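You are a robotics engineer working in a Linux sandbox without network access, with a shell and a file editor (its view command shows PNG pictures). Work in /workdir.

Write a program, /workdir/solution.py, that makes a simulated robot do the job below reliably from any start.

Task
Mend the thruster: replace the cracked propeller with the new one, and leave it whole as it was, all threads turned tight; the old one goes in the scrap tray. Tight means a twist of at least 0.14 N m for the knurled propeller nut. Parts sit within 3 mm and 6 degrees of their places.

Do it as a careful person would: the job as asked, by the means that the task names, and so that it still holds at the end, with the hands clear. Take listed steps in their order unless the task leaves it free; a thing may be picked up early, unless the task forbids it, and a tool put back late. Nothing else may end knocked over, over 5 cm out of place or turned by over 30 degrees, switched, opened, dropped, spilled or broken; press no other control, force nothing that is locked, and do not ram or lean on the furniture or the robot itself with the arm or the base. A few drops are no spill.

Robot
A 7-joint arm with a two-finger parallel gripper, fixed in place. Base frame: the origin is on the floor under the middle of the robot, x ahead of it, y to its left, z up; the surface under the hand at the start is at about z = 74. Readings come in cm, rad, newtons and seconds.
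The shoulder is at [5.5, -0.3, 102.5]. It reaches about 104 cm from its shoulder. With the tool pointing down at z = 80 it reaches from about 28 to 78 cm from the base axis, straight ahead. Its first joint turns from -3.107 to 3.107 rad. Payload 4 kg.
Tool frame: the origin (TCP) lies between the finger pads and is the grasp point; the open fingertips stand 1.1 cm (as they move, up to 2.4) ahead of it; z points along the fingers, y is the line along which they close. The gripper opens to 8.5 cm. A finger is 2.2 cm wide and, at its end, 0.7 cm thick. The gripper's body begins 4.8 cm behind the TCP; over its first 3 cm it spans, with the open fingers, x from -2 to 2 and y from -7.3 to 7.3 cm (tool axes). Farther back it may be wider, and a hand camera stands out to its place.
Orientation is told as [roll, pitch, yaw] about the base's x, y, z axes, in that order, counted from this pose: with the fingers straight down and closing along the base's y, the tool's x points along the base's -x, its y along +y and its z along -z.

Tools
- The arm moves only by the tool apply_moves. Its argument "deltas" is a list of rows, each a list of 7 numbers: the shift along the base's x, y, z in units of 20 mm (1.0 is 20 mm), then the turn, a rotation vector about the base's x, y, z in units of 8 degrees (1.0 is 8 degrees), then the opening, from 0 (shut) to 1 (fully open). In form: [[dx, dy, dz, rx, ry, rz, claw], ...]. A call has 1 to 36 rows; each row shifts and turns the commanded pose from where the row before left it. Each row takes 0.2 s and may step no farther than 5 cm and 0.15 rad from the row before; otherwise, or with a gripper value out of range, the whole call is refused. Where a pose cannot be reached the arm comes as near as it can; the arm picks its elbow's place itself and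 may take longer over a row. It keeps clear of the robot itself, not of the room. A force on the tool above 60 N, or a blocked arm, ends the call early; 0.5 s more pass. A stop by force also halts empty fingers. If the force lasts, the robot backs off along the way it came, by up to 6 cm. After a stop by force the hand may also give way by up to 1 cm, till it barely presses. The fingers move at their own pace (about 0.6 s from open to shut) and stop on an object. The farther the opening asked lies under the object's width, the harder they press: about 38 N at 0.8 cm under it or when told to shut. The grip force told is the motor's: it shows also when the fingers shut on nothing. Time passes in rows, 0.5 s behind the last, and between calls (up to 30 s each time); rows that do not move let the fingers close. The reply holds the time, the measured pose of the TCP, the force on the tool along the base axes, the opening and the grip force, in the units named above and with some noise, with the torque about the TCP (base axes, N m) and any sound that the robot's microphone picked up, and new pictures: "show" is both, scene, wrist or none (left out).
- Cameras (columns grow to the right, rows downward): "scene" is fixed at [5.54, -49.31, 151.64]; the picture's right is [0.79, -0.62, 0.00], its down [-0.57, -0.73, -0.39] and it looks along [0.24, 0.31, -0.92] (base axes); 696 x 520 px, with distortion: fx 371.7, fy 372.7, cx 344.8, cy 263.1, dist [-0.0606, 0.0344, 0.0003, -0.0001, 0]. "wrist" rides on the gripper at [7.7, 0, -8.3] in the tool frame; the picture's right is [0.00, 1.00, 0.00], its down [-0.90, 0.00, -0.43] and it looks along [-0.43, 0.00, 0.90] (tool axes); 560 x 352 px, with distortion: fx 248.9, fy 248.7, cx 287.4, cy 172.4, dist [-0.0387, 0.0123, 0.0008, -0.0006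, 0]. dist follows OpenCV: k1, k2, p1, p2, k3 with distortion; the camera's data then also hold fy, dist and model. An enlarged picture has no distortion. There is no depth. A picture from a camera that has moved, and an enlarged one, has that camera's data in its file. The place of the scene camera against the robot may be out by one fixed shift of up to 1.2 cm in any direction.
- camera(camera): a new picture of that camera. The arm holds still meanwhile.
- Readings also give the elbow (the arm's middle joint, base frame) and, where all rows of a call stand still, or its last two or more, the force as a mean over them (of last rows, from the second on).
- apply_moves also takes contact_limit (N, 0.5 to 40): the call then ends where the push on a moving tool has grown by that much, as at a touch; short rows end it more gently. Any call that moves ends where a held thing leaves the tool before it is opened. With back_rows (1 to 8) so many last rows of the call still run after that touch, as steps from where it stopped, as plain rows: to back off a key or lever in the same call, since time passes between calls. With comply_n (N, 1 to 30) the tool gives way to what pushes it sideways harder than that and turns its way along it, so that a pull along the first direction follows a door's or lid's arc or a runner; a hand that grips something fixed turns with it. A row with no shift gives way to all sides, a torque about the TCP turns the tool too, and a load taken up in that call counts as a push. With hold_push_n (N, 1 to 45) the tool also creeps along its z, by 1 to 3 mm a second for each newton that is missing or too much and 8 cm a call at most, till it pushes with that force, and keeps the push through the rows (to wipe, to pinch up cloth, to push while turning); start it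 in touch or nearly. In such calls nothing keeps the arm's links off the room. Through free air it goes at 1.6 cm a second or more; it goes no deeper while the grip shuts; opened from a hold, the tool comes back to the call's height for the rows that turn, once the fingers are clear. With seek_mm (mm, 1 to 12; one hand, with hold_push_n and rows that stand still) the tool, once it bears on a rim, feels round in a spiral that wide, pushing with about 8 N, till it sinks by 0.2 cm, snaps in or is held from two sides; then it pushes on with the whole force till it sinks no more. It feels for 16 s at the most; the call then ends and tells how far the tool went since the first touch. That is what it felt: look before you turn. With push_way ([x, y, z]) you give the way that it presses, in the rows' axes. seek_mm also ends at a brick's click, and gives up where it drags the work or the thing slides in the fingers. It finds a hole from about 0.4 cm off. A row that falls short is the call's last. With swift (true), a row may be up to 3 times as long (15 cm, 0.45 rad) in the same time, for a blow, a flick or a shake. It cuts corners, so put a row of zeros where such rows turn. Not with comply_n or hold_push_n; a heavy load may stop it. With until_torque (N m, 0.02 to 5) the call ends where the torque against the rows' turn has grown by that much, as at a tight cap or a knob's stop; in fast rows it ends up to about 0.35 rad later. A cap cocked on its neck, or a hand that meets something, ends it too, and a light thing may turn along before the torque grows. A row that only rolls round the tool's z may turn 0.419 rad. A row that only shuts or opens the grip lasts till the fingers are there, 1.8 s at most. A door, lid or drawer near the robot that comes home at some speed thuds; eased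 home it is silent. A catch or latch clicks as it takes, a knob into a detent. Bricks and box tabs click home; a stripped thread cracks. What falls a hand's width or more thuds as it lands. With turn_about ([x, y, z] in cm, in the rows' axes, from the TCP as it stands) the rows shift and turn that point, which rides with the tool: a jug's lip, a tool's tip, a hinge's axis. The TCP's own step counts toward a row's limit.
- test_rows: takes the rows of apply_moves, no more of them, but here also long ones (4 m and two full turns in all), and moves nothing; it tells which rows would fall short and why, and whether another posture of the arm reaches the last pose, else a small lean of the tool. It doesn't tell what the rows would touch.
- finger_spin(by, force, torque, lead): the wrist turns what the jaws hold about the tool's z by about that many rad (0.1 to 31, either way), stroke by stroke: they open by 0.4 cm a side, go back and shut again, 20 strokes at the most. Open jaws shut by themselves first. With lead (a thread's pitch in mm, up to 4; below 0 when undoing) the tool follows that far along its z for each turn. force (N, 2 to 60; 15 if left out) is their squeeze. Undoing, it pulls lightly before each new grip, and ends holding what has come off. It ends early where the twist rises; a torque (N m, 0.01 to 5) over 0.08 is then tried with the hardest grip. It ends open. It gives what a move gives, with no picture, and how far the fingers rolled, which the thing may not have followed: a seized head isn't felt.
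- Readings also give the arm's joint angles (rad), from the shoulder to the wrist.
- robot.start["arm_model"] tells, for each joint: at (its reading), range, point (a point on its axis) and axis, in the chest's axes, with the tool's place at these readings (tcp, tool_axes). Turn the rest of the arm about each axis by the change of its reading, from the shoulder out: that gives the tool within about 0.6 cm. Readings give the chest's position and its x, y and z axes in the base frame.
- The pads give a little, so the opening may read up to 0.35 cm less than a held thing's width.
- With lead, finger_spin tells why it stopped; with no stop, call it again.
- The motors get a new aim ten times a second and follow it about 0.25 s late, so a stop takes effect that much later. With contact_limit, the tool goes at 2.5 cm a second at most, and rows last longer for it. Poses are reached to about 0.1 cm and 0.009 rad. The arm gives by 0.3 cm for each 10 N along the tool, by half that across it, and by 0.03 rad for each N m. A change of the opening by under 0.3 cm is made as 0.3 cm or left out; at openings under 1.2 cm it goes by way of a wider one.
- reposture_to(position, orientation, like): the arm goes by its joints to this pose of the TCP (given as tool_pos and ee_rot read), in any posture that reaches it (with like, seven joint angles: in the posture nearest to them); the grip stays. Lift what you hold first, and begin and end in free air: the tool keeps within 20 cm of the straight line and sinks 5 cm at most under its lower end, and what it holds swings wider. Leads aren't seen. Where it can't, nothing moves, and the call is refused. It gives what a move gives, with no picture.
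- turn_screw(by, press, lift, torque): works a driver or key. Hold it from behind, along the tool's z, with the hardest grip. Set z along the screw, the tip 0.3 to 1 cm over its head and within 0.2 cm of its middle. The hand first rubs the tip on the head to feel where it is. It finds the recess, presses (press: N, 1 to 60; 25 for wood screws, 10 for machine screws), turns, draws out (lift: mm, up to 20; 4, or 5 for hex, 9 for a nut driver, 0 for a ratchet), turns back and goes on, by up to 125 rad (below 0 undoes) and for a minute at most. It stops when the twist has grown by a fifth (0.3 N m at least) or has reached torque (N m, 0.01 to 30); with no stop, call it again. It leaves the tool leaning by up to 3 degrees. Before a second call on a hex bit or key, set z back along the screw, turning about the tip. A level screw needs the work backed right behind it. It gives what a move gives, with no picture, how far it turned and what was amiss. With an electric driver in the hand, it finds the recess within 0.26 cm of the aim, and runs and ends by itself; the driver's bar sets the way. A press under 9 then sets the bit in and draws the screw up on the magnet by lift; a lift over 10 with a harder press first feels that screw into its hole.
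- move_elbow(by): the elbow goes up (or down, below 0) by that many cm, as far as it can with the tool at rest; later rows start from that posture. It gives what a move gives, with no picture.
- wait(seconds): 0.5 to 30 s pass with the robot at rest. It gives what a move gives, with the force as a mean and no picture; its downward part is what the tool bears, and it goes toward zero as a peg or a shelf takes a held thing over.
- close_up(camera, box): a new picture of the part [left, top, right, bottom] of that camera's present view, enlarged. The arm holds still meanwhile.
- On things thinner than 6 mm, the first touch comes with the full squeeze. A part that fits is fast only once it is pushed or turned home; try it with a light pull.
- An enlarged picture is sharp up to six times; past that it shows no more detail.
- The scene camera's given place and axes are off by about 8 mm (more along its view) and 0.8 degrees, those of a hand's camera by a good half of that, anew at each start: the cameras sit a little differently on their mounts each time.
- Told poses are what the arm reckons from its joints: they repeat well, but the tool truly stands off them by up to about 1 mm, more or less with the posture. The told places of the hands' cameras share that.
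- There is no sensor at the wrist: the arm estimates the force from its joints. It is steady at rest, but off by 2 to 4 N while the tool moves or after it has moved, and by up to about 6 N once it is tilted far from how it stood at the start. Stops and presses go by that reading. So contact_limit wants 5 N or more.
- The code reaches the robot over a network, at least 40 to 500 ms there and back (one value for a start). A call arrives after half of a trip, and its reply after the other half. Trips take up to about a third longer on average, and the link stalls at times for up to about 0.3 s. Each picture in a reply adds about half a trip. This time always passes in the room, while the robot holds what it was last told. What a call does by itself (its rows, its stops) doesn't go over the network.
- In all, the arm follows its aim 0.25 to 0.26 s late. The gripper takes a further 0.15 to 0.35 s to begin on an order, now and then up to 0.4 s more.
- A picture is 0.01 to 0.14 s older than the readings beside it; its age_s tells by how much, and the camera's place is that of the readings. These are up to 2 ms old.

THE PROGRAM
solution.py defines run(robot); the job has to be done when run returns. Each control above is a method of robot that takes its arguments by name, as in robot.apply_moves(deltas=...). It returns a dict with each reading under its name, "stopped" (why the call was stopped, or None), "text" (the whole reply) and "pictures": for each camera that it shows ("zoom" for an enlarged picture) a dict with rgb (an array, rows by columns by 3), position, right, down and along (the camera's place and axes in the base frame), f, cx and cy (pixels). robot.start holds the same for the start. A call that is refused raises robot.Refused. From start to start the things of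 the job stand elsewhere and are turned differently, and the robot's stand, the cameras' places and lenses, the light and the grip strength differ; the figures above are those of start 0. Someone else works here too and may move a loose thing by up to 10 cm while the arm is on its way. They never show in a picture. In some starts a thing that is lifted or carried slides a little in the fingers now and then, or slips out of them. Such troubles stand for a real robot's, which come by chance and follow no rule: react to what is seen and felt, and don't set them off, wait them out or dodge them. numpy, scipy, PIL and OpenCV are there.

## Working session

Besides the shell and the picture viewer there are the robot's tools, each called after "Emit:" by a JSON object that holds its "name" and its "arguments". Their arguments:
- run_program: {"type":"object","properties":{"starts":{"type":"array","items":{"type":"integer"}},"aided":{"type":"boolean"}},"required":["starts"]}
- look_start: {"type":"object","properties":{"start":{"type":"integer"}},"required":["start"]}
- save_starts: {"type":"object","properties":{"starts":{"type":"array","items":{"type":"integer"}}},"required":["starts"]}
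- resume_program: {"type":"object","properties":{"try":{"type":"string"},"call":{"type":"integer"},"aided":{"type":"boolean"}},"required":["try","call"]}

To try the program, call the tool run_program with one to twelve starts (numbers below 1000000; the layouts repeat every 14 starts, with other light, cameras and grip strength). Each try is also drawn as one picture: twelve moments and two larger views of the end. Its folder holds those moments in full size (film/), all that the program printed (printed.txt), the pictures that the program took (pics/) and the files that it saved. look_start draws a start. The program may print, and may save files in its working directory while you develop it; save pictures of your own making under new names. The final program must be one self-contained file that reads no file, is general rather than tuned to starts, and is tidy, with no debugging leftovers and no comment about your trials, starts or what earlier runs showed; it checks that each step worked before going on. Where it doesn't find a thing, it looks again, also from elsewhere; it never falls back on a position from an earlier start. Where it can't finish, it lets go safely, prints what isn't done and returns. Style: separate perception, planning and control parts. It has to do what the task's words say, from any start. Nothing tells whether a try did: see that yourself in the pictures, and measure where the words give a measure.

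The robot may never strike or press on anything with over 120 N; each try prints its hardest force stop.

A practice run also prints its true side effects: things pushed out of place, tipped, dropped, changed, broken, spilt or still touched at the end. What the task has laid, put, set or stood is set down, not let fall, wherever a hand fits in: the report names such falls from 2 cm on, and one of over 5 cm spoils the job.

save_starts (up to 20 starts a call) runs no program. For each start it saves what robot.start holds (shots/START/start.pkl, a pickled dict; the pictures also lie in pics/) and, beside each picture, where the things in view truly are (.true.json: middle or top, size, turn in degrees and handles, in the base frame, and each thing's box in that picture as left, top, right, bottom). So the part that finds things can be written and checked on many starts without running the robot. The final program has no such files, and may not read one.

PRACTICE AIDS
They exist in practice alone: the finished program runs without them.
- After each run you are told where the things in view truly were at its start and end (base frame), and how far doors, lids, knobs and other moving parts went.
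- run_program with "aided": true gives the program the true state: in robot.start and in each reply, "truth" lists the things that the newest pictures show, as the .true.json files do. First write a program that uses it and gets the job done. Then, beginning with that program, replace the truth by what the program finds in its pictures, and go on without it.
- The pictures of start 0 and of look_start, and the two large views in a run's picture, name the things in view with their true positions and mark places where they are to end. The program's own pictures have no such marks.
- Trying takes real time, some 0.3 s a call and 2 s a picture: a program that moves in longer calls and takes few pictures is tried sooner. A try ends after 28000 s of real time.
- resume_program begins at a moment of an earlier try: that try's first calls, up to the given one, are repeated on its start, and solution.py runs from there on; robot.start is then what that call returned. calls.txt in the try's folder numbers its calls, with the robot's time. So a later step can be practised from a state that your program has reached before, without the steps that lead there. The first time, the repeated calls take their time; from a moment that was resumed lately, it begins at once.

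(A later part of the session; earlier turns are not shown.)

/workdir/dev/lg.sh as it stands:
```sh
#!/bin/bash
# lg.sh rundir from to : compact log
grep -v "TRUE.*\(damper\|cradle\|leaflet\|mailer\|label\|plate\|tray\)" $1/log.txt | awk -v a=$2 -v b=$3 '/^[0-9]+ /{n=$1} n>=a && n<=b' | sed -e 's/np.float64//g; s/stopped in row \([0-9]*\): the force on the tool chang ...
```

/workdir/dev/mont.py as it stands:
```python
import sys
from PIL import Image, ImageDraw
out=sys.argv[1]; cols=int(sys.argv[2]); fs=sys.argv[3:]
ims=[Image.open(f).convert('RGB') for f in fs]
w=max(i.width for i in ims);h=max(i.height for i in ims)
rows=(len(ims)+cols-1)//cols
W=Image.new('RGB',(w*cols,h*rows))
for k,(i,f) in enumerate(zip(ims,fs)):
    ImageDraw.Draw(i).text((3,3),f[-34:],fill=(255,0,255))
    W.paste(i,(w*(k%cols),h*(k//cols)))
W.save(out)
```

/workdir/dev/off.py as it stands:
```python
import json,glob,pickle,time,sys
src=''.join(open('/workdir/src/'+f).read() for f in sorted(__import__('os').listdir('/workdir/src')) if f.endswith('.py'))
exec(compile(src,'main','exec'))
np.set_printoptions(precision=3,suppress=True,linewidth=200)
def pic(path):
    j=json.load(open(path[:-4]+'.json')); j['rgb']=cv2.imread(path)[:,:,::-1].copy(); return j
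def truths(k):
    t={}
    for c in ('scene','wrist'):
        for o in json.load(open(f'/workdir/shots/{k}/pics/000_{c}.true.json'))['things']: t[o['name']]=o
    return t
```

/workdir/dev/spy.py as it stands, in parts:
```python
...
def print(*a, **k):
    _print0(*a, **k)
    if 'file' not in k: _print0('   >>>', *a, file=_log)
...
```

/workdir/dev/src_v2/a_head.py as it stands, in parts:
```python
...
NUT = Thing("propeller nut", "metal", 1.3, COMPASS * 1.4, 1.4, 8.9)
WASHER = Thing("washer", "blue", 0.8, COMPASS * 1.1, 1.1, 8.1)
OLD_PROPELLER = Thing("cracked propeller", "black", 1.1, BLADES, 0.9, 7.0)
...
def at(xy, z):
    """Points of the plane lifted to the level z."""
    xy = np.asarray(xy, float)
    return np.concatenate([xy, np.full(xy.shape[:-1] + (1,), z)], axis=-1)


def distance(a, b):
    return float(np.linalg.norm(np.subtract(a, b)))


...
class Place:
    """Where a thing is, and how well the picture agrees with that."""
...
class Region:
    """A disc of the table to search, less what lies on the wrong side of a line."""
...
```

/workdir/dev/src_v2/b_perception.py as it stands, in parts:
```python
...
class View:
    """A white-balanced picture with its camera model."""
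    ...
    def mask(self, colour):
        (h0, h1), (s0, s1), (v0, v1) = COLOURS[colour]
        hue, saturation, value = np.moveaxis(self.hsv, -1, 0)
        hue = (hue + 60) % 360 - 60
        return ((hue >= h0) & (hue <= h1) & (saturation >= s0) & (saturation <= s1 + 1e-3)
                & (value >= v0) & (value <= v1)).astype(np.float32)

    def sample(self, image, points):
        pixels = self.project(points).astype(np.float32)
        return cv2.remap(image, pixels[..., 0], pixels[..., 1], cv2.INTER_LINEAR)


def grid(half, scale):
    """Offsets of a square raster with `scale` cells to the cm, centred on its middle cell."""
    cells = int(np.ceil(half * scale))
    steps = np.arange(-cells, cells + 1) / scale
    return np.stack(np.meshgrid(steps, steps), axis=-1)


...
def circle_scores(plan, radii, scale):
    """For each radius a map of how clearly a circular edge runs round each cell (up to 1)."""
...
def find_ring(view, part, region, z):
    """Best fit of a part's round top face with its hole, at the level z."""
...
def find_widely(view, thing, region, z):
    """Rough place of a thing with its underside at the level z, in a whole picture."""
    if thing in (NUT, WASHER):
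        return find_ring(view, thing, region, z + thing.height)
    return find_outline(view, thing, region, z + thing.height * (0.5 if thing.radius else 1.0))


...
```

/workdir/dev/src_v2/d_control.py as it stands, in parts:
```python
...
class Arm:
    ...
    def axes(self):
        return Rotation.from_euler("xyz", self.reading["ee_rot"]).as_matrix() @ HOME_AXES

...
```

View /tmp/m.png

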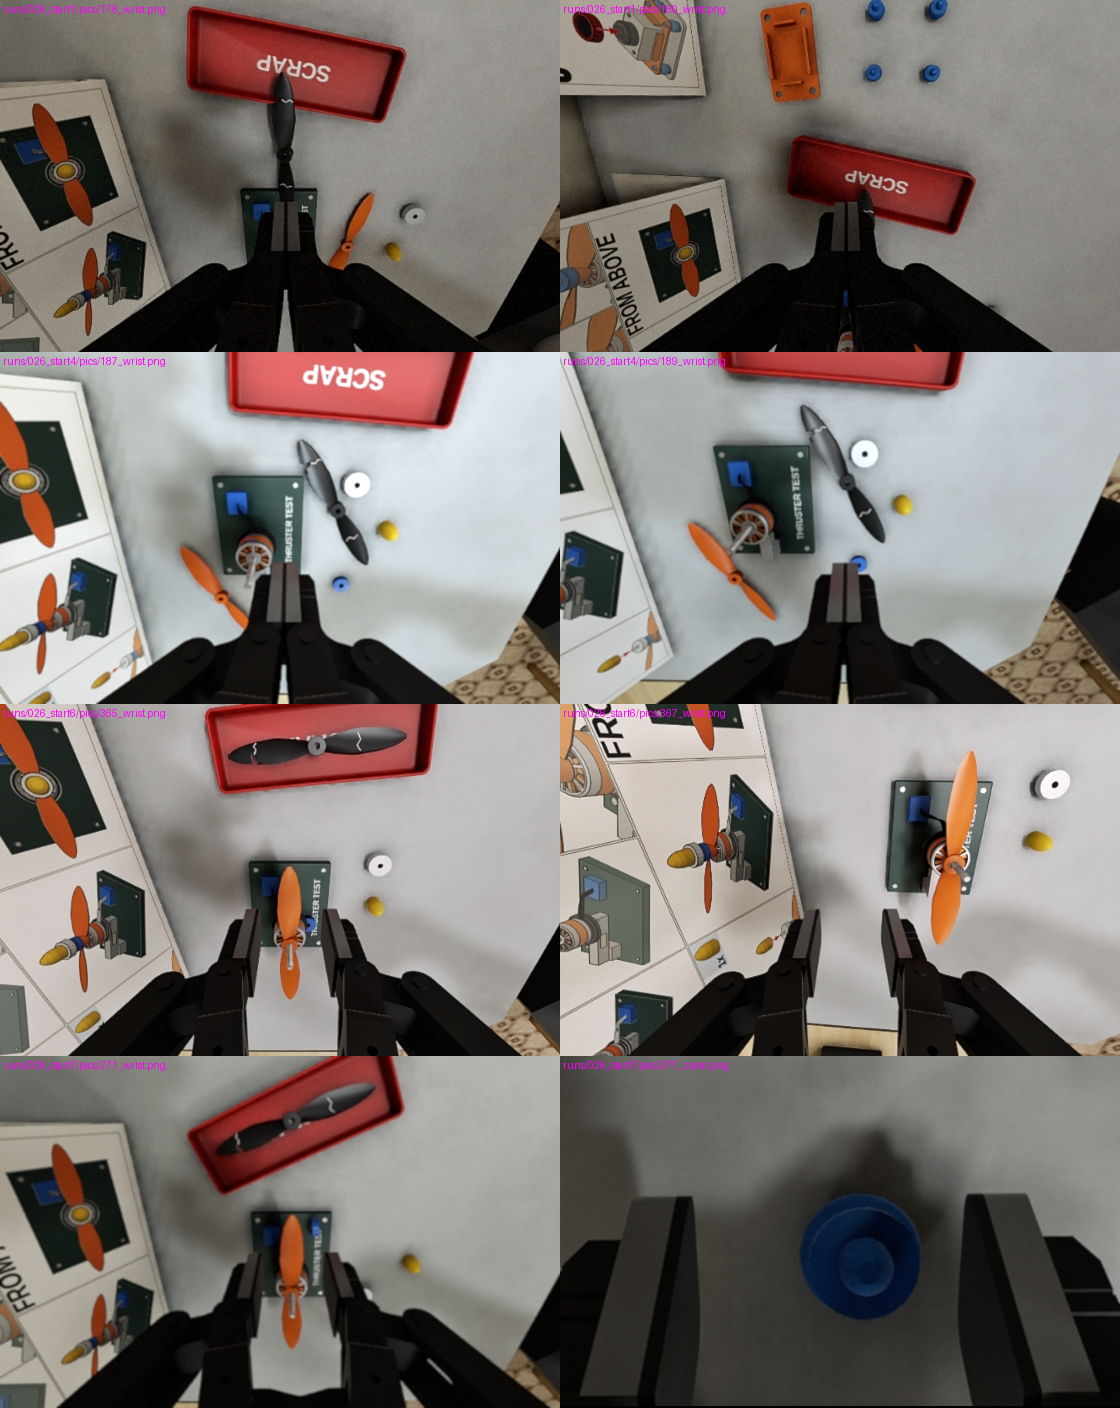

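```bash
cd /workdir && cat > dev/drops.py <<'P'
import re,sys,glob,ast,numpy as np
for d in sorted(glob.glob(f'/workdir/runs/{sys.argv[1]}_start*')):
    L=open(d+'/log.txt').read().split('\n'); out=[]
    for i,l in enumerate(L):
        if 'left the tool' in l and re.match(r'\d+ ',l):
            p=np.array(ast.literal_eval(re.search(r't [\d.]+ (\[.*?\])',l).group(1)))
            name=next(re.search(r'The (.*?):',x).group(1) for x in L[i:] if '>>> The' in x)
            t=next((x for x in L[i:] if 'TRUE' in x and name in x),None)
            if t:
                c=np.array(ast.literal_eval(re.search(r'(\[.*?\])',t).group(1))); tilt=t.split(']')[1].split()[1]
                out.append(f'{name.split()[-1][:4]}#{l.split()[0]} d{np.linalg.norm(c[:2]-p[:2]):.0f} h{c[2]-74:.1f} t{tilt}')
    print(d.split('/')[-1],' | '.join(out))
P
python dev/drops.py 026; python dev/drops.py 024 | grep '#'; grep -A60 "INJECT propeller nut at \[1.8" runs/026_start5/log.txt | grep -v "travel\|settle\|TRUE [^k]" | cut -c1-210 | head -40; grep "calibrate" runs/024_start105/log.txt | cut -c1-200
```

```text
026_start0 nut#71 d25 h0.6 t180 | wash#119 d5 h0.4 t180 | prop#156 d0 h7.5 t0 | prop#202 d3 h0.5 t0 | wash#252 d1 h0.4 t180 | nut#298 d1 h0.6 t0
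026_start1 nut#66 d0 h15.2 t0 | wash#111 d0 h14.8 t0 | prop#146 d3 h2.0 t16
026_start2 nut#69 d3 h0.6 t0 | wash#111 d3 h0.4 t0 | prop#150 d3 h1.7 t24 | prop#194 d0 h0.5 t0 | wash#237 d0 h0.4 t0 | nut#279 d5 h1.6 t180
026_start3 nut#64 d0 h15.3 t1 | wash#107 d2 h0.4 t0
026_start4 nut#67 d0 h15.3 t0 | wash#115 d0 h0.4 t0 | prop#153 d7 h0.5 t0
026_start5 nut#71 d1 h0.6 t0 | wash#109 d3 h0.4 t0 | prop#146 d4 h2.8 t19 | prop#190 d1 h0.5 t0 | wash#233 d0 h0.4 t0 | nut#270 d16 h0.6 t180 | nut#302 d0 h0.6 t180
026_start6 nut#69 d2 h0.6 t0 | wash#107 d4 h0.4 t0 | prop#144 d4 h2.6 t28 | prop#268 d0 h0.5 t0 | wash#313 d3 h1.4 t0
026_start7 nut#67 d1 h0.6 t0 | wash#101 d4 h0.4 t0 | prop#138 d0 h7.5 t0 | prop#179 d0 h0.5 t0 | wash#219 d6 h2.0 t90
024_start103 prop#135 d0 h0.5 t0
024_start105 nut#187 d27 h0.6 t0
   >>> INJECT propeller nut at [1.8 3.9] 17.0
   >>> The propeller nut: it left the fingers; looking again
272 set_opening<hover<take_off  t 637.4 [11.68, -54.89, 90.94] [-0.007, -0.002, 3.138] F [0.3, -0.5, 1.3] w 3.79 j3,7 0.007 1.471  
274 move<hover<take_off {'contact_limit': 8.0} t 640.0 [9.94, -58.79, 88.6] [0.002, 0.003, 3.14] F [0.2, -0.6, 0.8] w 3.79 j3,7 0.009 1.513  
       hover ['propeller nut'] None
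281 move<take_hold<take_off {'contact_limit': 6.0} t 648.3 [9.88, -58.81, 85.43] [0.002, 0.003, 3.14] F [-0.5, -0.4, 0.3] w 3.79 j3,7 0.009 1.515  
282 set_opening<grip<take_hold  t 649.5 [9.88, -58.79, 85.41] [0.002, 0.003, 3.14] F [-0.3, -0.6, 0.3] w 0.55 j3,7 0.009 1.515  
283 set_opening<grip<take_hold  t 650.7 [9.88, -58.79, 85.41] [0.002, 0.003, 3.14] F [-0.4, -0.5, 0.3] w 3.84 j3,7 0.009 1.515  
   >>> The propeller nut: the fingers did not close on it; looking again
286 look<look_over<locate camera 
      TRUE knurled propeller nut [12.1, -38.9, 74.6] 70.0 180 rel [  2.29  19.87 -19.33]
       find_widely ['propeller nut'] Place(xy=array([ 15.49 , -54.766]), angle=0.0, score=0.4856051504611969)
       find_widely ['propeller nut'] Place(xy=array([ 15.558, -54.955]), angle=0.0, score=0.43534040451049805)
288 look<look_over<locate camera 
       find_widely ['propeller nut'] Place(xy=array([ 15.594, -54.74 ]), angle=0.0, score=0.5907934904098511)
       find_widely ['propeller nut'] Place(xy=array([ 16.045, -54.885]), angle=0.0, score=0.5199733972549438)
290 look<look_over<locate camera 
       find_widely ['propeller nut'] Place(xy=array([ 12.045, -38.962]), angle=0.0, score=0.8316132426261902)
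292 look<look_over<locate camera 
       find_widely ['propeller nut'] Place(xy=array([ 12.019, -38.85 ]), angle=0.0, score=0.9495460391044617)
293 set_opening<hover<pick_up  t 659.9 [12.0, -39.01, 93.96] [0.002, 0.004, 3.139] F [0.7, 1.1, 1.5] w 3.84 j3,7 0.002 1.426  
295 move<hover<pick_up {'contact_limit': 8.0} t 666.2 [11.95, -38.9, 79.71] [0.0, 0.004, 3.14] F [0.5, 2.0, 2.4] w 3.84 j3,7 0.003 1.433  
       hover ['propeller nut'] None
296 close_up<see_closely<pick_up close_up {'box': [211, 144, 356, 235]}
       find_closely ['propeller nut'] Place(xy=array([ 12.056, -38.89 ]), angle=0.0, score=0.6156591176986694)
299 move<take_hold<pick_up {'contact_limit': 6.0} t 670.6 [12.03, -38.93, 76.5] [0.0, 0.004, 3.14] F [-1.0, -0.6, 1.5] w 3.84 j3,7 0.002 1.431  
300 set_opening<grip<take_hold  t 672.1 [12.03, -38.94, 76.52] [0.002, 0.004, 3.14] F [-0.9, -0.7, 1.5] w 2.59 j3,7 0.002 1.431  
301 move<pick_up  t 673.7 [12.05, -38.97, 78.54] [0.002, 0.004, 3.14] F [-1.2, -0.2, 0.9] w 2.59 j3,7 0.0 1.429  
       calibrate [] (array([ 0.144,  0.562, -0.252, -0.011, -0.001, -0.005]), Place(xy=array([ 31.001, -59.239]), angle=np.float64(-2.3564047904305006), score=0.28004142837223756))
```

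```bash
cd /workdir && dev/lg.sh runs/026_start5 301 372 230 | grep -v "travel\|settle\|TRUE [^k]\|find_widely\|look<" | head -70; echo; grep "TRUE knurled" runs/026_start2/log.txt | tail -5;  grep "TRUE knurled" runs/026_start0/log.txt | tail -12 | cut -c1-70; grep "TRUE blue clamp" runs/026_start0/log.txt | tail -3 | cut -c1-70
```

```text
301 move<pick_up t 673.7 [12.05, -38.97, 78.54] [0.002, 0.004, 3.14] F [-1.2, -0.2, 0.9] w 2.59 j 0.0 1.429 
 >>> The propeller nut: it left the fingers; looking again
 TRUE knurled propeller nut [12.1, -39.0, 74.6] 68.0 180 rel [ 0.1 0.01 -19.43]
307 set_opening<hover<pick_up t 680.1 [12.01, -39.03, 94.01] [0.002, 0.004, 3.14] F [0.6, -0.9, -0.4] w 3.79 j 0.003 1.428 
309 move<hover<pick_up {'cl': 8.0} t 686.3 [12.0, -38.99, 79.65] [0.0, 0.004, 3.14] F [1.3, 0.6, 2.0] w 3.79 j 0.005 1.435 
 hover ['propeller nut'] None
310 close_up<see_closely<pick_up close_up {'box': [211, 145, 357, 236]}
 find_closely ['propeller nut'] ([ 12.003, -38.976]), angle=0.0, score=0.614)
313 move<take_hold<pick_up {'cl': 6.0} t 690.7 [11.97, -38.98, 76.5] [0.0, 0.004, 3.14] F [0.1, -1.2, 1.6] w 3.79 j 0.002 1.435 
314 set_opening<grip<take_hold t 691.9 [11.96, -38.98, 76.51] [0.0, 0.004, 3.14] F [0.2, -1.2, 1.5] w 2.59 j 0.002 1.435 
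315 move<pick_up t 693.5 [11.99, -39.03, 78.57] [0.002, 0.004, 3.14] F [0.4, 0.0, -0.9] w 2.59 j 0.002 1.433 
318 close_up<see_closely<put_on close_up {'box': [197, 167, 372, 277]}
 TRUE knurled propeller nut [10.1, -58.8, 89.1] 67.0 180 rel [ 0.2 0.01 -1.78]
 find_closely ['propeller nut'] ([ 9.939, -58.86 ]), angle=0.0, score=0.276)
325 move<feel_down<put_on {'cl': 9.0} t 706.2 [9.84, -58.86, 86.97] [0.0, 0.004, 3.14] F [2.5, -1.2, 0.6] w 2.59 j 0.026 1.524 
326 move<feel_down<put_on {'cl': 7.0} t 709.2 [9.83, -58.84, 85.38] [0.002, 0.004, 3.14] F [1.7, 1.2, 4.9] w 2.59 j 0.026 1.525 
327 move<put_on<fit_nut t 711.8 [9.9, -58.87, 89.21] [0.002, 0.004, 3.14] F [0.3, -0.4, -1.4] w 2.59 j 0.026 1.522 
 >>> The propeller nut: it does not go on the shaft; looking again
 TRUE knurled propeller nut [10.0, -58.8, 89.1] 67.0 180 rel [ 0.16 0.04 -1.84]
 free_spot [] [ 16.388 -48.297]
333 move<feel_down<park {'cl': 7.0} t 719.8 [16.39, -48.31, 77.58] [0.0, 0.004, 3.14] F [0.3, 0.8, 1.5] w 2.59 j 0.012 1.379 
334 move<feel_down<park {'cl': 5.0} t 722.5 [16.37, -48.31, 76.51] [0.0, 0.004, 3.14] F [0.9, 1.4, 1.3] w 2.59 j 0.01 1.377 TOUCH10 
335 set_opening<let_go<park t 723.7 [16.37, -48.31, 76.51] [0.0, 0.004, 3.14] F [0.7, 1.2, 0.9] w 3.6 j 0.01 1.377 
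336 move<let_go<park t 725.3 [16.4, -48.36, 79.0] [0.0, 0.004, 3.14] F [0.1, 0.3, 1.0] w 3.6 j 0.01 1.375 
337 move<let_go<park t 727.0 [16.38, -48.32, 90.99] [0.002, 0.004, 3.14] F [-0.5, 1.2, -2.0] w 3.6 j 0.01 1.37 
 TRUE knurled propeller nut [16.5, -48.3, 74.6] 67.0 180 rel [ 0.15 0.06 -19.33]
340 set_opening<hover<pick_up t 729.6 [16.36, -48.36, 93.94] [0.0, 0.004, 3.14] F [0.0, -0.1, -0.8] w 3.89 j 0.012 1.372 
342 move<hover<pick_up {'cl': 8.0} t 735.8 [16.48, -48.37, 79.63] [0.0, 0.004, 3.14] F [-0.9, 0.6, 1.3] w 3.89 j 0.01 1.374 
 hover ['propeller nut'] None
343 close_up<see_closely<pick_up close_up {'box': [211, 145, 356, 237]}
 find_closely ['propeller nut'] ([ 16.477, -48.336]), angle=0.0, score=0.636)
348 move<take_hold<pick_up {'cl': 6.0} t 742.3 [16.47, -48.26, 76.45] [-0.002, 0.004, 3.14] F [1.6, 0.9, 1.0] w 3.89 j 0.007 1.374 
349 set_opening<grip<take_hold t 743.5 [16.45, -48.41, 76.53] [0.0, 0.004, 3.14] F [1.6, 1.4, 1.0] w 2.59 j 0.007 1.374 
350 move<pick_up t 745.1 [16.47, -48.32, 78.52] [0.0, 0.004, 3.14] F [-0.5, 0.2, -0.1] w 2.59 j 0.007 1.372 
353 close_up<see_closely<put_on close_up {'box': [197, 167, 372, 277]}
 TRUE knurled propeller nut [9.8, -58.8, 89.0] 67.0 180 rel [-0.08 -0.05 -1.87]
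 find_closely ['propeller nut'] ([ 9.78 , -58.811]), angle=0.0, score=0.263)
360 move<feel_down<put_on {'cl': 9.0} t 757.3 [9.98, -58.73, 86.96] [0.0, 0.0, 3.14] F [0.4, 0.1, 2.5] w 2.59 j 0.021 1.513 
361 move<feel_down<put_on {'cl': 7.0} t 760.3 [9.98, -58.79, 85.43] [0.002, 0.0, 3.14] F [0.0, 0.7, 4.5] w 2.59 j 0.021 1.515 
362 move<put_on<fit_nut t 762.9 [9.97, -58.7, 89.17] [0.0, -0.002, 3.14] F [-1.3, 2.4, -0.8] w 2.59 j 0.021 1.513 
 >>> The propeller nut: it does not go on the shaft; looking again
 TRUE knurled propeller nut [10.0, -58.7, 89.1] 67.0 180 rel [ 0.04 0.01 -1.83]
 free_spot [] [ 16.638 -48.047]
368 move<feel_down<park {'cl': 7.0} t 771.1 [16.63, -48.09, 77.54] [0.002, 0.0, 3.14] F [0.5, 2.1, 0.9] w 2.59 j 0.009 1.36 
369 move<feel_down<park {'cl': 5.0} t 773.8 [16.67, -48.1, 76.54] [0.0, 0.0, 3.14] F [1.6, 1.2, 0.9] w 2.59 j 0.009 1.36 TOUCH10 
370 set_opening<let_go<park t 775.0 [16.68, -48.1, 76.53] [0.0, 0.0, 3.14] F [1.8, 1.1, 0.5] w 3.6 j 0.009 1.36 
371 move<let_go<park t 776.6 [16.69, -48.15, 79.07] [0.002, 0.0, 3.14] F [1.5, -0.5, -0.8] w 3.6 j 0.007 1.358 
372 move<let_go<park t 778.2 [16.65, -48.05, 90.96] [0.002, 0.0, 3.14] F [1.5, -0.4, 1.1] w 3.6 j 0.007 1.356 

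      TRUE knurled propeller nut [41.9, 35.0, 74.6] -51.0 0 rel [-13.81  -6.61 -16.37]
      TRUE knurled propeller nut [50.4, 42.6, 75.6] 166.0 180 rel [  2.59   4.77 -18.41]
      TRUE knurled propeller nut [44.4, 40.5, 74.6] 53.0 0 rel [  0.5    0.48 -19.32]
      TRUE knurled propeller nut [55.8, 41.6, 89.1] 98.0 1 rel [ 0.05 -0.07 -1.84]
      TRUE knurled propeller nut [55.7, 41.6, 83.6] 98.0 0 rel [-0.03 -0.05 -7.34]
      TRUE knurled propeller nut [45.1, -52.2, 83.6] -135.0 0 rel [ 10
      TRUE knurled propeller nut [45.1, -52.3, 89.2] -137.0 0 rel [-0.
      TRUE knurled propeller nut [33.9, -17.0, 74.6] 162.0 180 rel [ -
      TRUE knurled propeller nut [33.9, -17.0, 89.1] 158.0 180 rel [ 0
      TRUE knurled propeller nut [43.8, -36.3, 74.6] 158.0 180 rel [ -
      TRUE knurled propeller nut [45.0, -35.6, 74.6] 4.0 0 rel [  1.24
      TRUE knurled propeller nut [45.1, -52.2, 89.0] 4.0 0 rel [-0.02 
      TRUE knurled propeller nut [45.1, -52.2, 83.6] 4.0 0 rel [ 0.03 
      TRUE blue clamp washer [39.1, -41.1, 74.4] 168.0 180 rel [ -0.43
      TRUE blue clamp washer [45.2, -52.2, 88.8] 168.0 180 rel [ 0.07 
      TRUE blue clamp washer [45.1, -52.3, 82.5] 147.0 180 rel [ 0.03 
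```

```bash
cd /workdir && cat > dev/pf.py <<'P'
import re,glob
def picfiles(d):
    """call number -> picture file"""
    L=open(d+'/log.txt').read().split('\n')
    cams=[int(l.split()[0]) for l in L if re.match(r'\d+ \S* (camera|close_up)',l)]
    files=sorted(f for f in glob.glob(d+'/pics/*.png') if '/000_' not in f)
    return dict(zip(cams,files))
def closeups(d,name,tag='pick_up'):
    L=open(d+'/log.txt').read().split('\n'); F=picfiles(d); out=[]; tilt=None; n=None; last=''
    for l in L:
        if re.match(r'\d+ ',l): n=int(l.split()[0]); last=l
        if 'TRUE' in l and name in l: tilt=l.split(']')[1].split()[1]
        if 'find_closely' in l and name in l and tag in last: out.append((F[n],tilt))
    return out
P
python - <<'P'
import sys,os; sys.path.insert(0,'/workdir/dev')
from pf import *
fs=[]
for s,name in ((0,'nut'),(5,'nut'),(0,'washer')):
    c=closeups(f'/workdir/runs/026_start{s}',name); print(s,name,[(f[-12:],t) for f,t in c])
    fs+=[next(f for f,t in c if t=='180')]
    c2=c+closeups(f'/workdir/runs/026_start2',name)
    fs+=[next(f for f,t in c2 if t=='0')]
os.system('python /workdir/dev/mont.py /tmp/m.png 2 '+' '.join(fs))
P
```

```text
0 nut [('112_zoom.png', '180'), ('326_zoom.png', '180'), ('346_zoom.png', '0')]
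5 nut [('097_zoom.png', '0'), ('297_zoom.png', '0'), ('333_zoom.png', '180'), ('347_zoom.png', '180'), ('381_zoom.png', '180'), ('418_zoom.png', '180'), ('454_zoom.png', '180'), ('486_zoom.png', '180')]
0 washer [('154_zoom.png', '180'), ('277_zoom.png', '180'), ('296_zoom.png', '180')]
```

View /tmp/m.png

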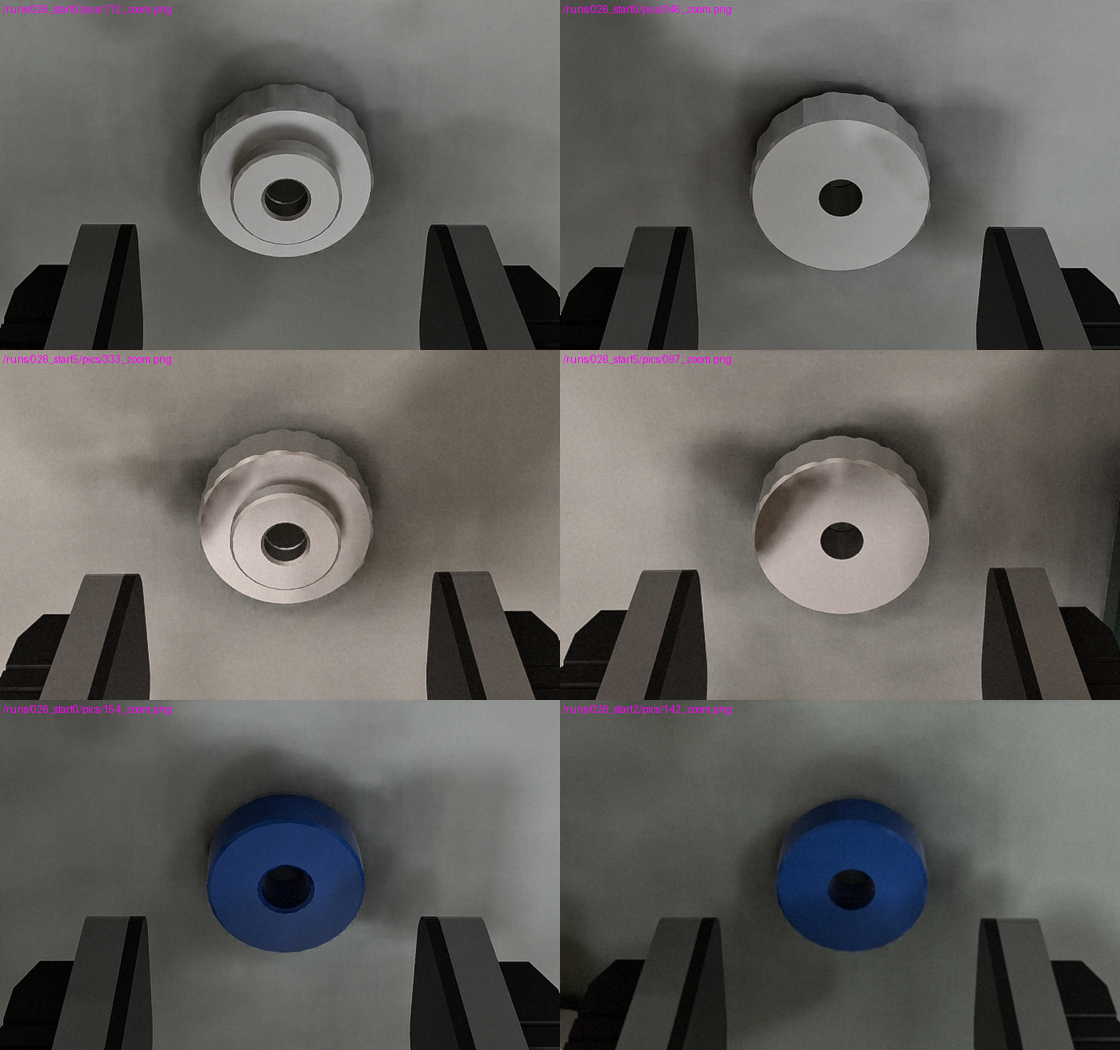

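```bash
cd /workdir && dev/lg.sh runs/026_start6 328 372 150 | grep "find_widely\|TRUE blue clamp\|>>>" | cut -c1-90 | head -30; echo; dev/lg.sh runs/026_start7 232 285 150 | grep "find_widely\|TRUE blue clamp\|>>>\|find_cl" | cut -c1-90 | head -30
```

```text
 find_widely ['washer'] ([ 29.6 , -62.924]), angle=0.0, score=0.356)
 find_widely ['washer'] ([ 28.749, -64.659]), angle=0.0, score=0.172)
 find_widely ['washer'] ([ 30.649, -56.131]), angle=0.0, score=0.852)
 find_widely ['washer'] ([ 30.717, -56.177]), angle=0.0, score=0.718)
 find_widely ['washer'] ([ 30.934, -55.927]), angle=0.0, score=0.813)
 find_widely ['washer'] ([ 30.718, -56.164]), angle=0.0, score=0.534)
 find_widely ['washer'] ([ 31.206, -56.16 ]), angle=0.0, score=0.909)
 find_widely ['washer'] ([ 30.706, -56.206]), angle=0.0, score=0.694)
 find_widely ['washer'] ([ 30.922, -55.961]), angle=0.0, score=0.812)
 find_widely ['washer'] ([ 30.702, -56.191]), angle=0.0, score=0.541)
 find_widely ['washer'] ([ 2.246, -78.122]), angle=0.0, score=0.662)
 find_widely ['washer'] ([ -1.708, -82.387]), angle=0.0, score=0.793)
 find_widely ['washer'] ([ -1.724, -82.631]), angle=0.0, score=0.724)
 find_widely ['washer'] ([ 29.716, -62.811]), angle=0.0, score=0.278)
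 find_widely ['washer'] ([ 30.703, -62.905]), angle=0.0, score=0.127)
 find_widely ['washer'] ([ 32.67 , -63.687]), angle=0.0, score=0.002)
 find_widely ['washer'] ([ 31.615, -62.174]), angle=0.0, score=0.037)
 find_widely ['washer'] ([ 50.766, -47.452]), angle=0.0, score=3.114e-19)
 find_widely ['washer'] ([ 31.093, -56.543]), angle=0.0, score=0.940)
 find_widely ['washer'] ([ 30.685, -56.127]), angle=0.0, score=0.716)
 find_widely ['washer'] ([ 30.943, -55.993]), angle=0.0, score=0.801)
 find_widely ['washer'] ([ 30.724, -56.217]), angle=0.0, score=0.538)
 find_widely ['washer'] ([ 29.383, -55.954]), angle=0.0, score=0.087)
 find_widely ['washer'] ([ 30.669, -56.204]), angle=0.0, score=0.763)
 find_widely ['washer'] ([ 30.961, -55.971]), angle=0.0, score=0.793)
 find_widely ['washer'] ([ 30.743, -56.204]), angle=0.0, score=0.525)
 >>> The washer: the washer was not found; looking again
 >>> The washer: the fingers did not close on it; looking again
 find_widely ['washer'] ([ 30.941, -55.839]), angle=0.0, score=0.404)
 find_widely ['washer'] ([ 30.737, -56.195]), angle=0.0, score=0.230)

 >>> The washer: the fingers did not close on it; looking again
 TRUE blue clamp washer [25.4, -60.8, 76.0] -132.0 90 rel [ -5.66 -1.47 -18.08]
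 find_widely ['washer'] ([ 25.436, -60.644]), angle=0.0, score=0.404)
 find_widely ['washer'] ([ 25.462, -60.78 ]), angle=0.0, score=0.351)
 find_widely ['washer'] ([ 25.816, -60.288]), angle=0.0, score=0.381)
 find_widely ['washer'] ([ 25.557, -60.739]), angle=0.0, score=0.231)
 find_widely ['washer'] ([ 28.623, -64.377]), angle=0.0, score=0.346)
 find_widely ['washer'] ([ 28.73 , -64.609]), angle=0.0, score=0.218)
 find_widely ['washer'] ([ 30.723, -63.08 ]), angle=0.0, score=0.004)
 find_widely ['washer'] ([ 32.23 , -63.399]), angle=0.0, score=0.002)
 find_widely ['washer'] ([ 25.877, -61.264]), angle=0.0, score=0.570)
 find_widely ['washer'] ([ 25.656, -61.158]), angle=0.0, score=0.334)
 find_widely ['washer'] ([ 2.327, -78.152]), angle=0.0, score=0.653)
 find_widely ['washer'] ([ 2.622, -78.205]), angle=0.0, score=0.784)
 find_closely ['washer'] ([ 2.154, -78.071]), angle=0.0, score=0.330)
 >>> The washer: it is no longer there; looking again
 find_widely ['washer'] ([ -1.733, -82.403]), angle=0.0, score=0.765)
 find_widely ['washer'] ([ 2.557, -86.709]), angle=0.0, score=0.672)
 find_widely ['washer'] ([ -1.655, -82.38 ]), angle=0.0, score=0.682)
 find_widely ['washer'] ([ 2.562, -86.754]), angle=0.0, score=0.630)
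 find_widely ['washer'] ([ -1.657, -82.408]), angle=0.0, score=0.713)
 find_widely ['washer'] ([ -1.706, -82.441]), angle=0.0, score=0.646)
 find_widely ['washer'] ([ 2.486, -77.936]), angle=0.0, score=0.705)
 find_widely ['washer'] ([ -1.718, -82.403]), angle=0.0, score=0.858)
 find_widely ['washer'] ([ -1.645, -82.449]), angle=0.0, score=0.764)
 find_closely ['washer'] ([ -1.911, -82.048]), angle=0.0, score=0.399)
 >>> The washer: it is no longer there; looking again
 find_widely ['washer'] ([ -1.755, -82.518]), angle=0.0, score=0.677)
 find_widely ['washer'] ([ 2.796, -86.582]), angle=0.0, score=0.653)
 find_widely ['washer'] ([ 2.728, -86.5 ]), angle=0.0, score=0.673)
```

```bash
cd /workdir && cat > dev/t7.py <<'P'
import sys; sys.path.insert(0,'/workdir/dev')
exec(open('/workdir/dev/off.py').read())
from pf import *
def mount_of(d):
    f=open(d+'/states.pkl','rb'); s=None
    try:
        while True: s=pickle.load(f)[1]
    except EOFError: return s
R=np.arange(0.27,1.5,0.02)
for s,name,part in ((0,'nut',NUT),(5,'nut',NUT),(0,'washer',WASHER),(2,'washer',WASHER),(4,'washer',WASHER),(1,'washer',WASHER)):
    d=f'/workdir/runs/026_start{s}'; st=mount_of(d)
    for f,t in closeups(d,name)[:3]:
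        v=View(pic(f),st['white'],st['mount'])
        z=st['table']+part.height
        near=v.origin[:2]+v.axes[2,:2]*(z-v.origin[2])/v.axes[2,2]
        p=find_ring(v,part,Region(near,1.0),z)
        pts=p.xy+grid(2.0,40); plan=v.sample(v.rgb,at(pts,z))
        m=circle_scores(plan,R,40); c=len(pts)//2
        prof=np.array([x[c-4:c+5,c-4:c+5].max() for x in m])
        pk=[f'{R[i]:.2f}:{prof[i]:.2f}' for i in range(1,len(R)-1) if prof[i]>=max(prof[i-1],prof[i+1]) and prof[i]>0.3]
        print(s,name,t,f'{p.score:.2f}',pk, prof[:9].round(2))
P
python dev/t7.py
```

```text
0 nut 180 0.21 ['1.21:0.36'] [0.24 0.22 0.18 0.12 0.11 0.14 0.15 0.15 0.12]
0 nut 180 0.21 ['1.11:0.31', '1.23:0.38', '1.27:0.38'] [0.23 0.2  0.16 0.12 0.09 0.1  0.09 0.08 0.08]
0 nut 0 0.26 ['0.83:0.31', '1.23:0.44'] [0.21 0.21 0.21 0.21 0.22 0.22 0.22 0.22 0.21]
5 nut 0 0.21 ['1.11:0.35', '1.29:0.42', '1.43:0.33'] [0.22 0.2  0.17 0.14 0.13 0.1  0.07 0.05 0.04]
5 nut 0 0.23 ['1.47:0.33'] [0.23 0.24 0.25 0.24 0.21 0.17 0.12 0.07 0.07]
5 nut 180 0.31 ['0.39:0.30', '0.57:0.34', '0.97:0.37', '1.07:0.33', '1.15:0.32', '1.39:0.40'] [0.28 0.27 0.26 0.26 0.28 0.28 0.3  0.3  0.27]
0 washer 180 0.12 [] [0.27 0.25 0.23 0.2  0.17 0.14 0.11 0.09 0.09]
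0 washer 180 0.24 ['1.07:0.44'] [0.21 0.21 0.24 0.27 0.29 0.28 0.27 0.24 0.19]
0 washer 180 0.19 ['1.05:0.42', '1.11:0.42'] [0.2  0.2  0.24 0.27 0.28 0.28 0.26 0.24 0.19]
2 washer 0 0.23 ['0.63:0.30', '0.91:0.40'] [0.18 0.19 0.19 0.19 0.2  0.23 0.26 0.27 0.26]
2 washer 0 0.22 ['0.63:0.31', '0.73:0.30', '0.93:0.51'] [0.16 0.16 0.16 0.18 0.22 0.25 0.27 0.28 0.26]
2 washer 0 0.24 ['0.63:0.31', '0.71:0.30', '0.93:0.48'] [0.21 0.19 0.18 0.2  0.22 0.26 0.29 0.28 0.26]
4 washer 0 0.25 ['0.61:0.31', '0.73:0.31', '0.99:0.45', '1.07:0.44'] [0.21 0.21 0.21 0.24 0.28 0.29 0.29 0.27 0.26]
```

```bash
cd /workdir && cat >> dev/off.py <<'P'
def centre_of(v,z):
    h,w=v.rgb.shape[:2]; d=np.r_[(np.array([w/2,h/2])-v.middle)/v.focal,1]@v.axes
    return v.origin[:2]+d[:2]*(z-v.origin[2])/d[2]
def last_state(d):
    f=open(d+'/states.pkl','rb'); s=None
    try:
        while True: s=pickle.load(f)[1]
    except EOFError: return s
P
sed -i 's/near=v.origin.*/near=centre_of(v,z)/' dev/t7.py && python dev/t7.py
```

```text
0 nut 180 0.56 ['0.35:0.98', '0.63:0.36', '0.81:0.79', '0.97:0.56', '1.31:0.81'] [0.7  0.74 0.9  0.97 0.98 0.98 0.96 0.89 0.72]
0 nut 180 0.51 ['0.37:0.98', '0.61:0.41', '0.81:0.73', '0.85:0.71', '0.97:0.52', '1.31:0.83'] [0.74 0.68 0.86 0.95 0.97 0.98 0.96 0.88 0.71]
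0 nut 0 0.88 ['0.33:0.99', '1.35:0.95'] [0.77 0.92 0.98 0.99 0.97 0.88 0.69 0.44 0.36]
5 nut 0 0.86 ['0.33:0.98', '1.39:0.79'] [0.78 0.93 0.98 0.98 0.95 0.83 0.61 0.41 0.36]
5 nut 0 0.88 ['0.33:0.99', '1.39:0.82'] [0.75 0.92 0.98 0.99 0.95 0.85 0.62 0.42 0.36]
5 nut 180 0.62 ['0.35:0.96', '0.85:0.72', '0.95:0.59', '1.13:0.63', '1.31:0.61'] [0.77 0.77 0.9  0.96 0.96 0.93 0.86 0.73 0.56]
0 washer 180 0.90 ['0.37:0.96', '1.07:0.88', '1.21:0.60', '1.45:0.31'] [0.66 0.71 0.86 0.93 0.96 0.96 0.96 0.91 0.76]
0 washer 180 0.89 ['0.37:0.95', '1.09:0.89', '1.23:0.60', '1.41:0.32'] [0.63 0.63 0.81 0.9  0.94 0.95 0.94 0.89 0.74]
0 washer 180 0.90 ['0.37:0.96', '1.09:0.89', '1.23:0.63'] [0.64 0.68 0.84 0.93 0.96 0.96 0.95 0.89 0.74]
2 washer 0 0.90 ['0.33:0.94', '1.09:0.88', '1.21:0.60', '1.41:0.34'] [0.63 0.8  0.9  0.94 0.91 0.79 0.58 0.4  0.35]
2 washer 0 0.89 ['0.33:0.93', '1.09:0.88', '1.21:0.57', '1.43:0.32', '1.47:0.32'] [0.67 0.8  0.89 0.93 0.9  0.79 0.59 0.38 0.31]
2 washer 0 0.90 ['0.33:0.94', '1.09:0.88', '1.19:0.57', '1.43:0.33'] [0.63 0.8  0.9  0.94 0.91 0.8  0.59 0.4  0.34]
4 washer 0 0.90 ['0.33:0.95', '1.07:0.88', '1.19:0.61', '1.47:0.36'] [0.55 0.76 0.9  0.95 0.94 0.86 0.67 0.47 0.4 ]
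```

```bash
cd /workdir && cat > dev/t8.py <<'P'
import sys,re,ast; sys.path.insert(0,'/workdir/dev')
exec(open('/workdir/dev/off.py').read())
from pf import *
def samples(d):
    L=open(d+'/log.txt').read().split('\n'); F=picfiles(d); out=[]; true=None; pos=None; w=None
    for i,l in enumerate(L):
        if re.match(r'\d+ ',l):
            n=int(l.split()[0]); m=re.search(r't [\d.]+ (\[.*?\]).* w ([\d.]+)',l)
            if m: pos=np.array(ast.literal_eval(m.group(1))); w=float(m.group(2))
        if 'TRUE cracked' in l: true=(np.array(ast.literal_eval(re.search(r'(\[.*?\])',l).group(1))), l.split(']')[1].split()[:2])
        if "find_widely ['cracked" in l and (not out or out[-1][0]!=F[n]) and true[0][2]<79: out.append((F[n],pos,w,true))
    return out
S=[]
for d in sorted(glob.glob('/workdir/runs/'+sys.argv[1]+'_start*')):
    st=last_state(d); seen=set()
    for f,pos,w,true in samples(d):
        key=tuple(np.round(pos[:2]/3))+tuple(np.round(true[0]))
        if distance(pos[:2],true[0][:2])<9 and key not in seen: seen.add(key); S.append((f,pos,w,true,st))
def variants(v):
    val=v.hsv[...,2]; sat=v.hsv[...,1]
    k=lambda n: cv2.getStructuringElement(cv2.MORPH_ELLIPSE,(n,n))
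    base=View.mask(v,'black')
    yield base
    yield ((val<0.6)&(sat<0.55)).astype(np.float32)
    yield cv2.morphologyEx(base,cv2.MORPH_CLOSE,k(11))
    bg=cv2.morphologyEx(val,cv2.MORPH_CLOSE,k(31))
    yield (((val<0.45)|(val<0.7*bg))&(sat<0.55)).astype(np.float32)
    yield cv2.morphologyEx(((val<0.6)&(sat<0.55)).astype(np.float32),cv2.MORPH_CLOSE,k(7))
for f,pos,w,true,st in S:
    v=View(pic(f),None,st['mount']); o=[]
    for m in variants(v):
        v.mask=lambda c,m=m: m if c=='black' else View.mask(v,c)
        p=find_widely(v,OLD_PROPELLER,Region(pos[:2],18,Place(*st['fence'])),st['table'])
        o.append(f'{p.score:.2f}/{distance(p.xy,true[0][:2]):4.1f}')
    print(f[14:].replace('/pics/',' ')[:-10],f'w{w:.0f} off{distance(pos[:2],true[0][:2]):.0f} h{true[0][2]-74:.1f} t{true[1][1]:>3}',*o)
P
python dev/t8.py 026
```

```text
026_start0 216 w9 off0 h0.9 t  0 0.78/ 0.1 0.82/ 0.2 0.82/ 0.1 0.81/ 0.2 0.84/ 0.2
026_start1 178 w0 off2 h2.0 t 16 0.49/ 0.6 0.48/ 0.2 0.52/ 0.4 0.47/ 0.2 0.49/ 0.2
026_start1 184 w0 off8 h2.0 t 16 0.44/ 3.1 0.45/ 3.0 0.44/ 2.7 0.43/ 3.1 0.47/ 3.1
026_start1 218 w3 off2 h2.0 t 16 0.47/ 2.8 0.44/ 2.7 0.49/ 0.2 0.44/ 2.9 0.45/ 0.2
026_start1 227 w3 off8 h2.0 t 16 0.40/ 0.7 0.38/ 0.7 0.41/ 0.7 0.38/ 0.6 0.38/ 1.2
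026_start2 178 w0 off3 h1.7 t 24 0.53/ 0.9 0.41/ 0.8 0.52/ 0.4 0.53/ 0.7 0.39/ 1.5
026_start2 205 w9 off0 h0.9 t  0 0.69/ 0.2 0.77/ 0.2 0.79/ 0.2 0.71/ 0.2 0.81/ 0.3
026_start4 187 w0 off7 h0.5 t  0 0.53/ 0.2 0.66/ 0.2 0.62/ 0.1 0.67/ 0.2 0.73/ 0.1
026_start4 189 w0 off0 h0.5 t  0 0.42/ 0.1 0.62/ 0.1 0.48/ 0.1 0.63/ 0.1 0.67/ 0.1
026_start4 203 w0 off5 h0.5 t  0 0.60/ 0.2 0.65/ 0.4 0.71/ 0.2 0.65/ 0.2 0.66/ 0.4
026_start4 250 w3 off3 h0.5 t  0 0.46/ 0.1 0.64/ 0.1 0.54/ 0.1 0.66/ 0.1 0.68/ 0.1
026_start5 175 w0 off4 h2.8 t 19 0.66/ 0.8 0.59/ 1.1 0.69/ 0.8 0.60/ 1.1 0.60/ 1.2
026_start5 177 w0 off1 h2.8 t 19 0.58/ 0.6 0.56/ 0.9 0.63/ 0.9 0.57/ 0.9 0.57/ 1.0
026_start5 201 w8 off0 h0.9 t  0 0.70/ 0.3 0.79/ 0.4 0.76/ 0.3 0.75/ 0.4 0.82/ 0.5
026_start6 173 w0 off4 h2.6 t 28 0.66/ 0.5 0.62/ 0.5 0.70/ 0.2 0.60/ 0.6 0.65/ 0.5
026_start6 175 w0 off0 h2.6 t 28 0.71/ 0.4 0.68/ 0.5 0.77/ 0.4 0.67/ 0.6 0.71/ 0.4
026_start6 201 w0 off0 h2.6 t 30 0.71/ 0.4 0.65/ 0.4 0.75/ 0.4 0.64/ 0.4 0.68/ 0.4
026_start6 215 w3 off0 h2.6 t 32 0.63/ 0.3 0.59/ 0.6 0.71/ 0.3 0.58/ 0.6 0.63/ 0.4
026_start6 228 w0 off0 h2.6 t 35 0.56/ 0.4 0.51/ 0.8 0.60/ 0.4 0.55/ 0.6 0.53/ 0.0
026_start6 250 w0 off1 h2.7 t 19 0.64/ 0.2 0.61/ 0.2 0.68/ 0.3 0.59/ 0.7 0.63/ 0.2
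026_start6 274 w9 off0 h0.9 t  0 0.78/ 0.2 0.83/ 0.1 0.83/ 0.2 0.83/ 0.1 0.86/ 0.1
026_start7 195 w9 off0 h0.9 t  0 0.71/ 0.2 0.77/ 0.1 0.75/ 0.2 0.76/ 0.1 0.80/ 0.1
```

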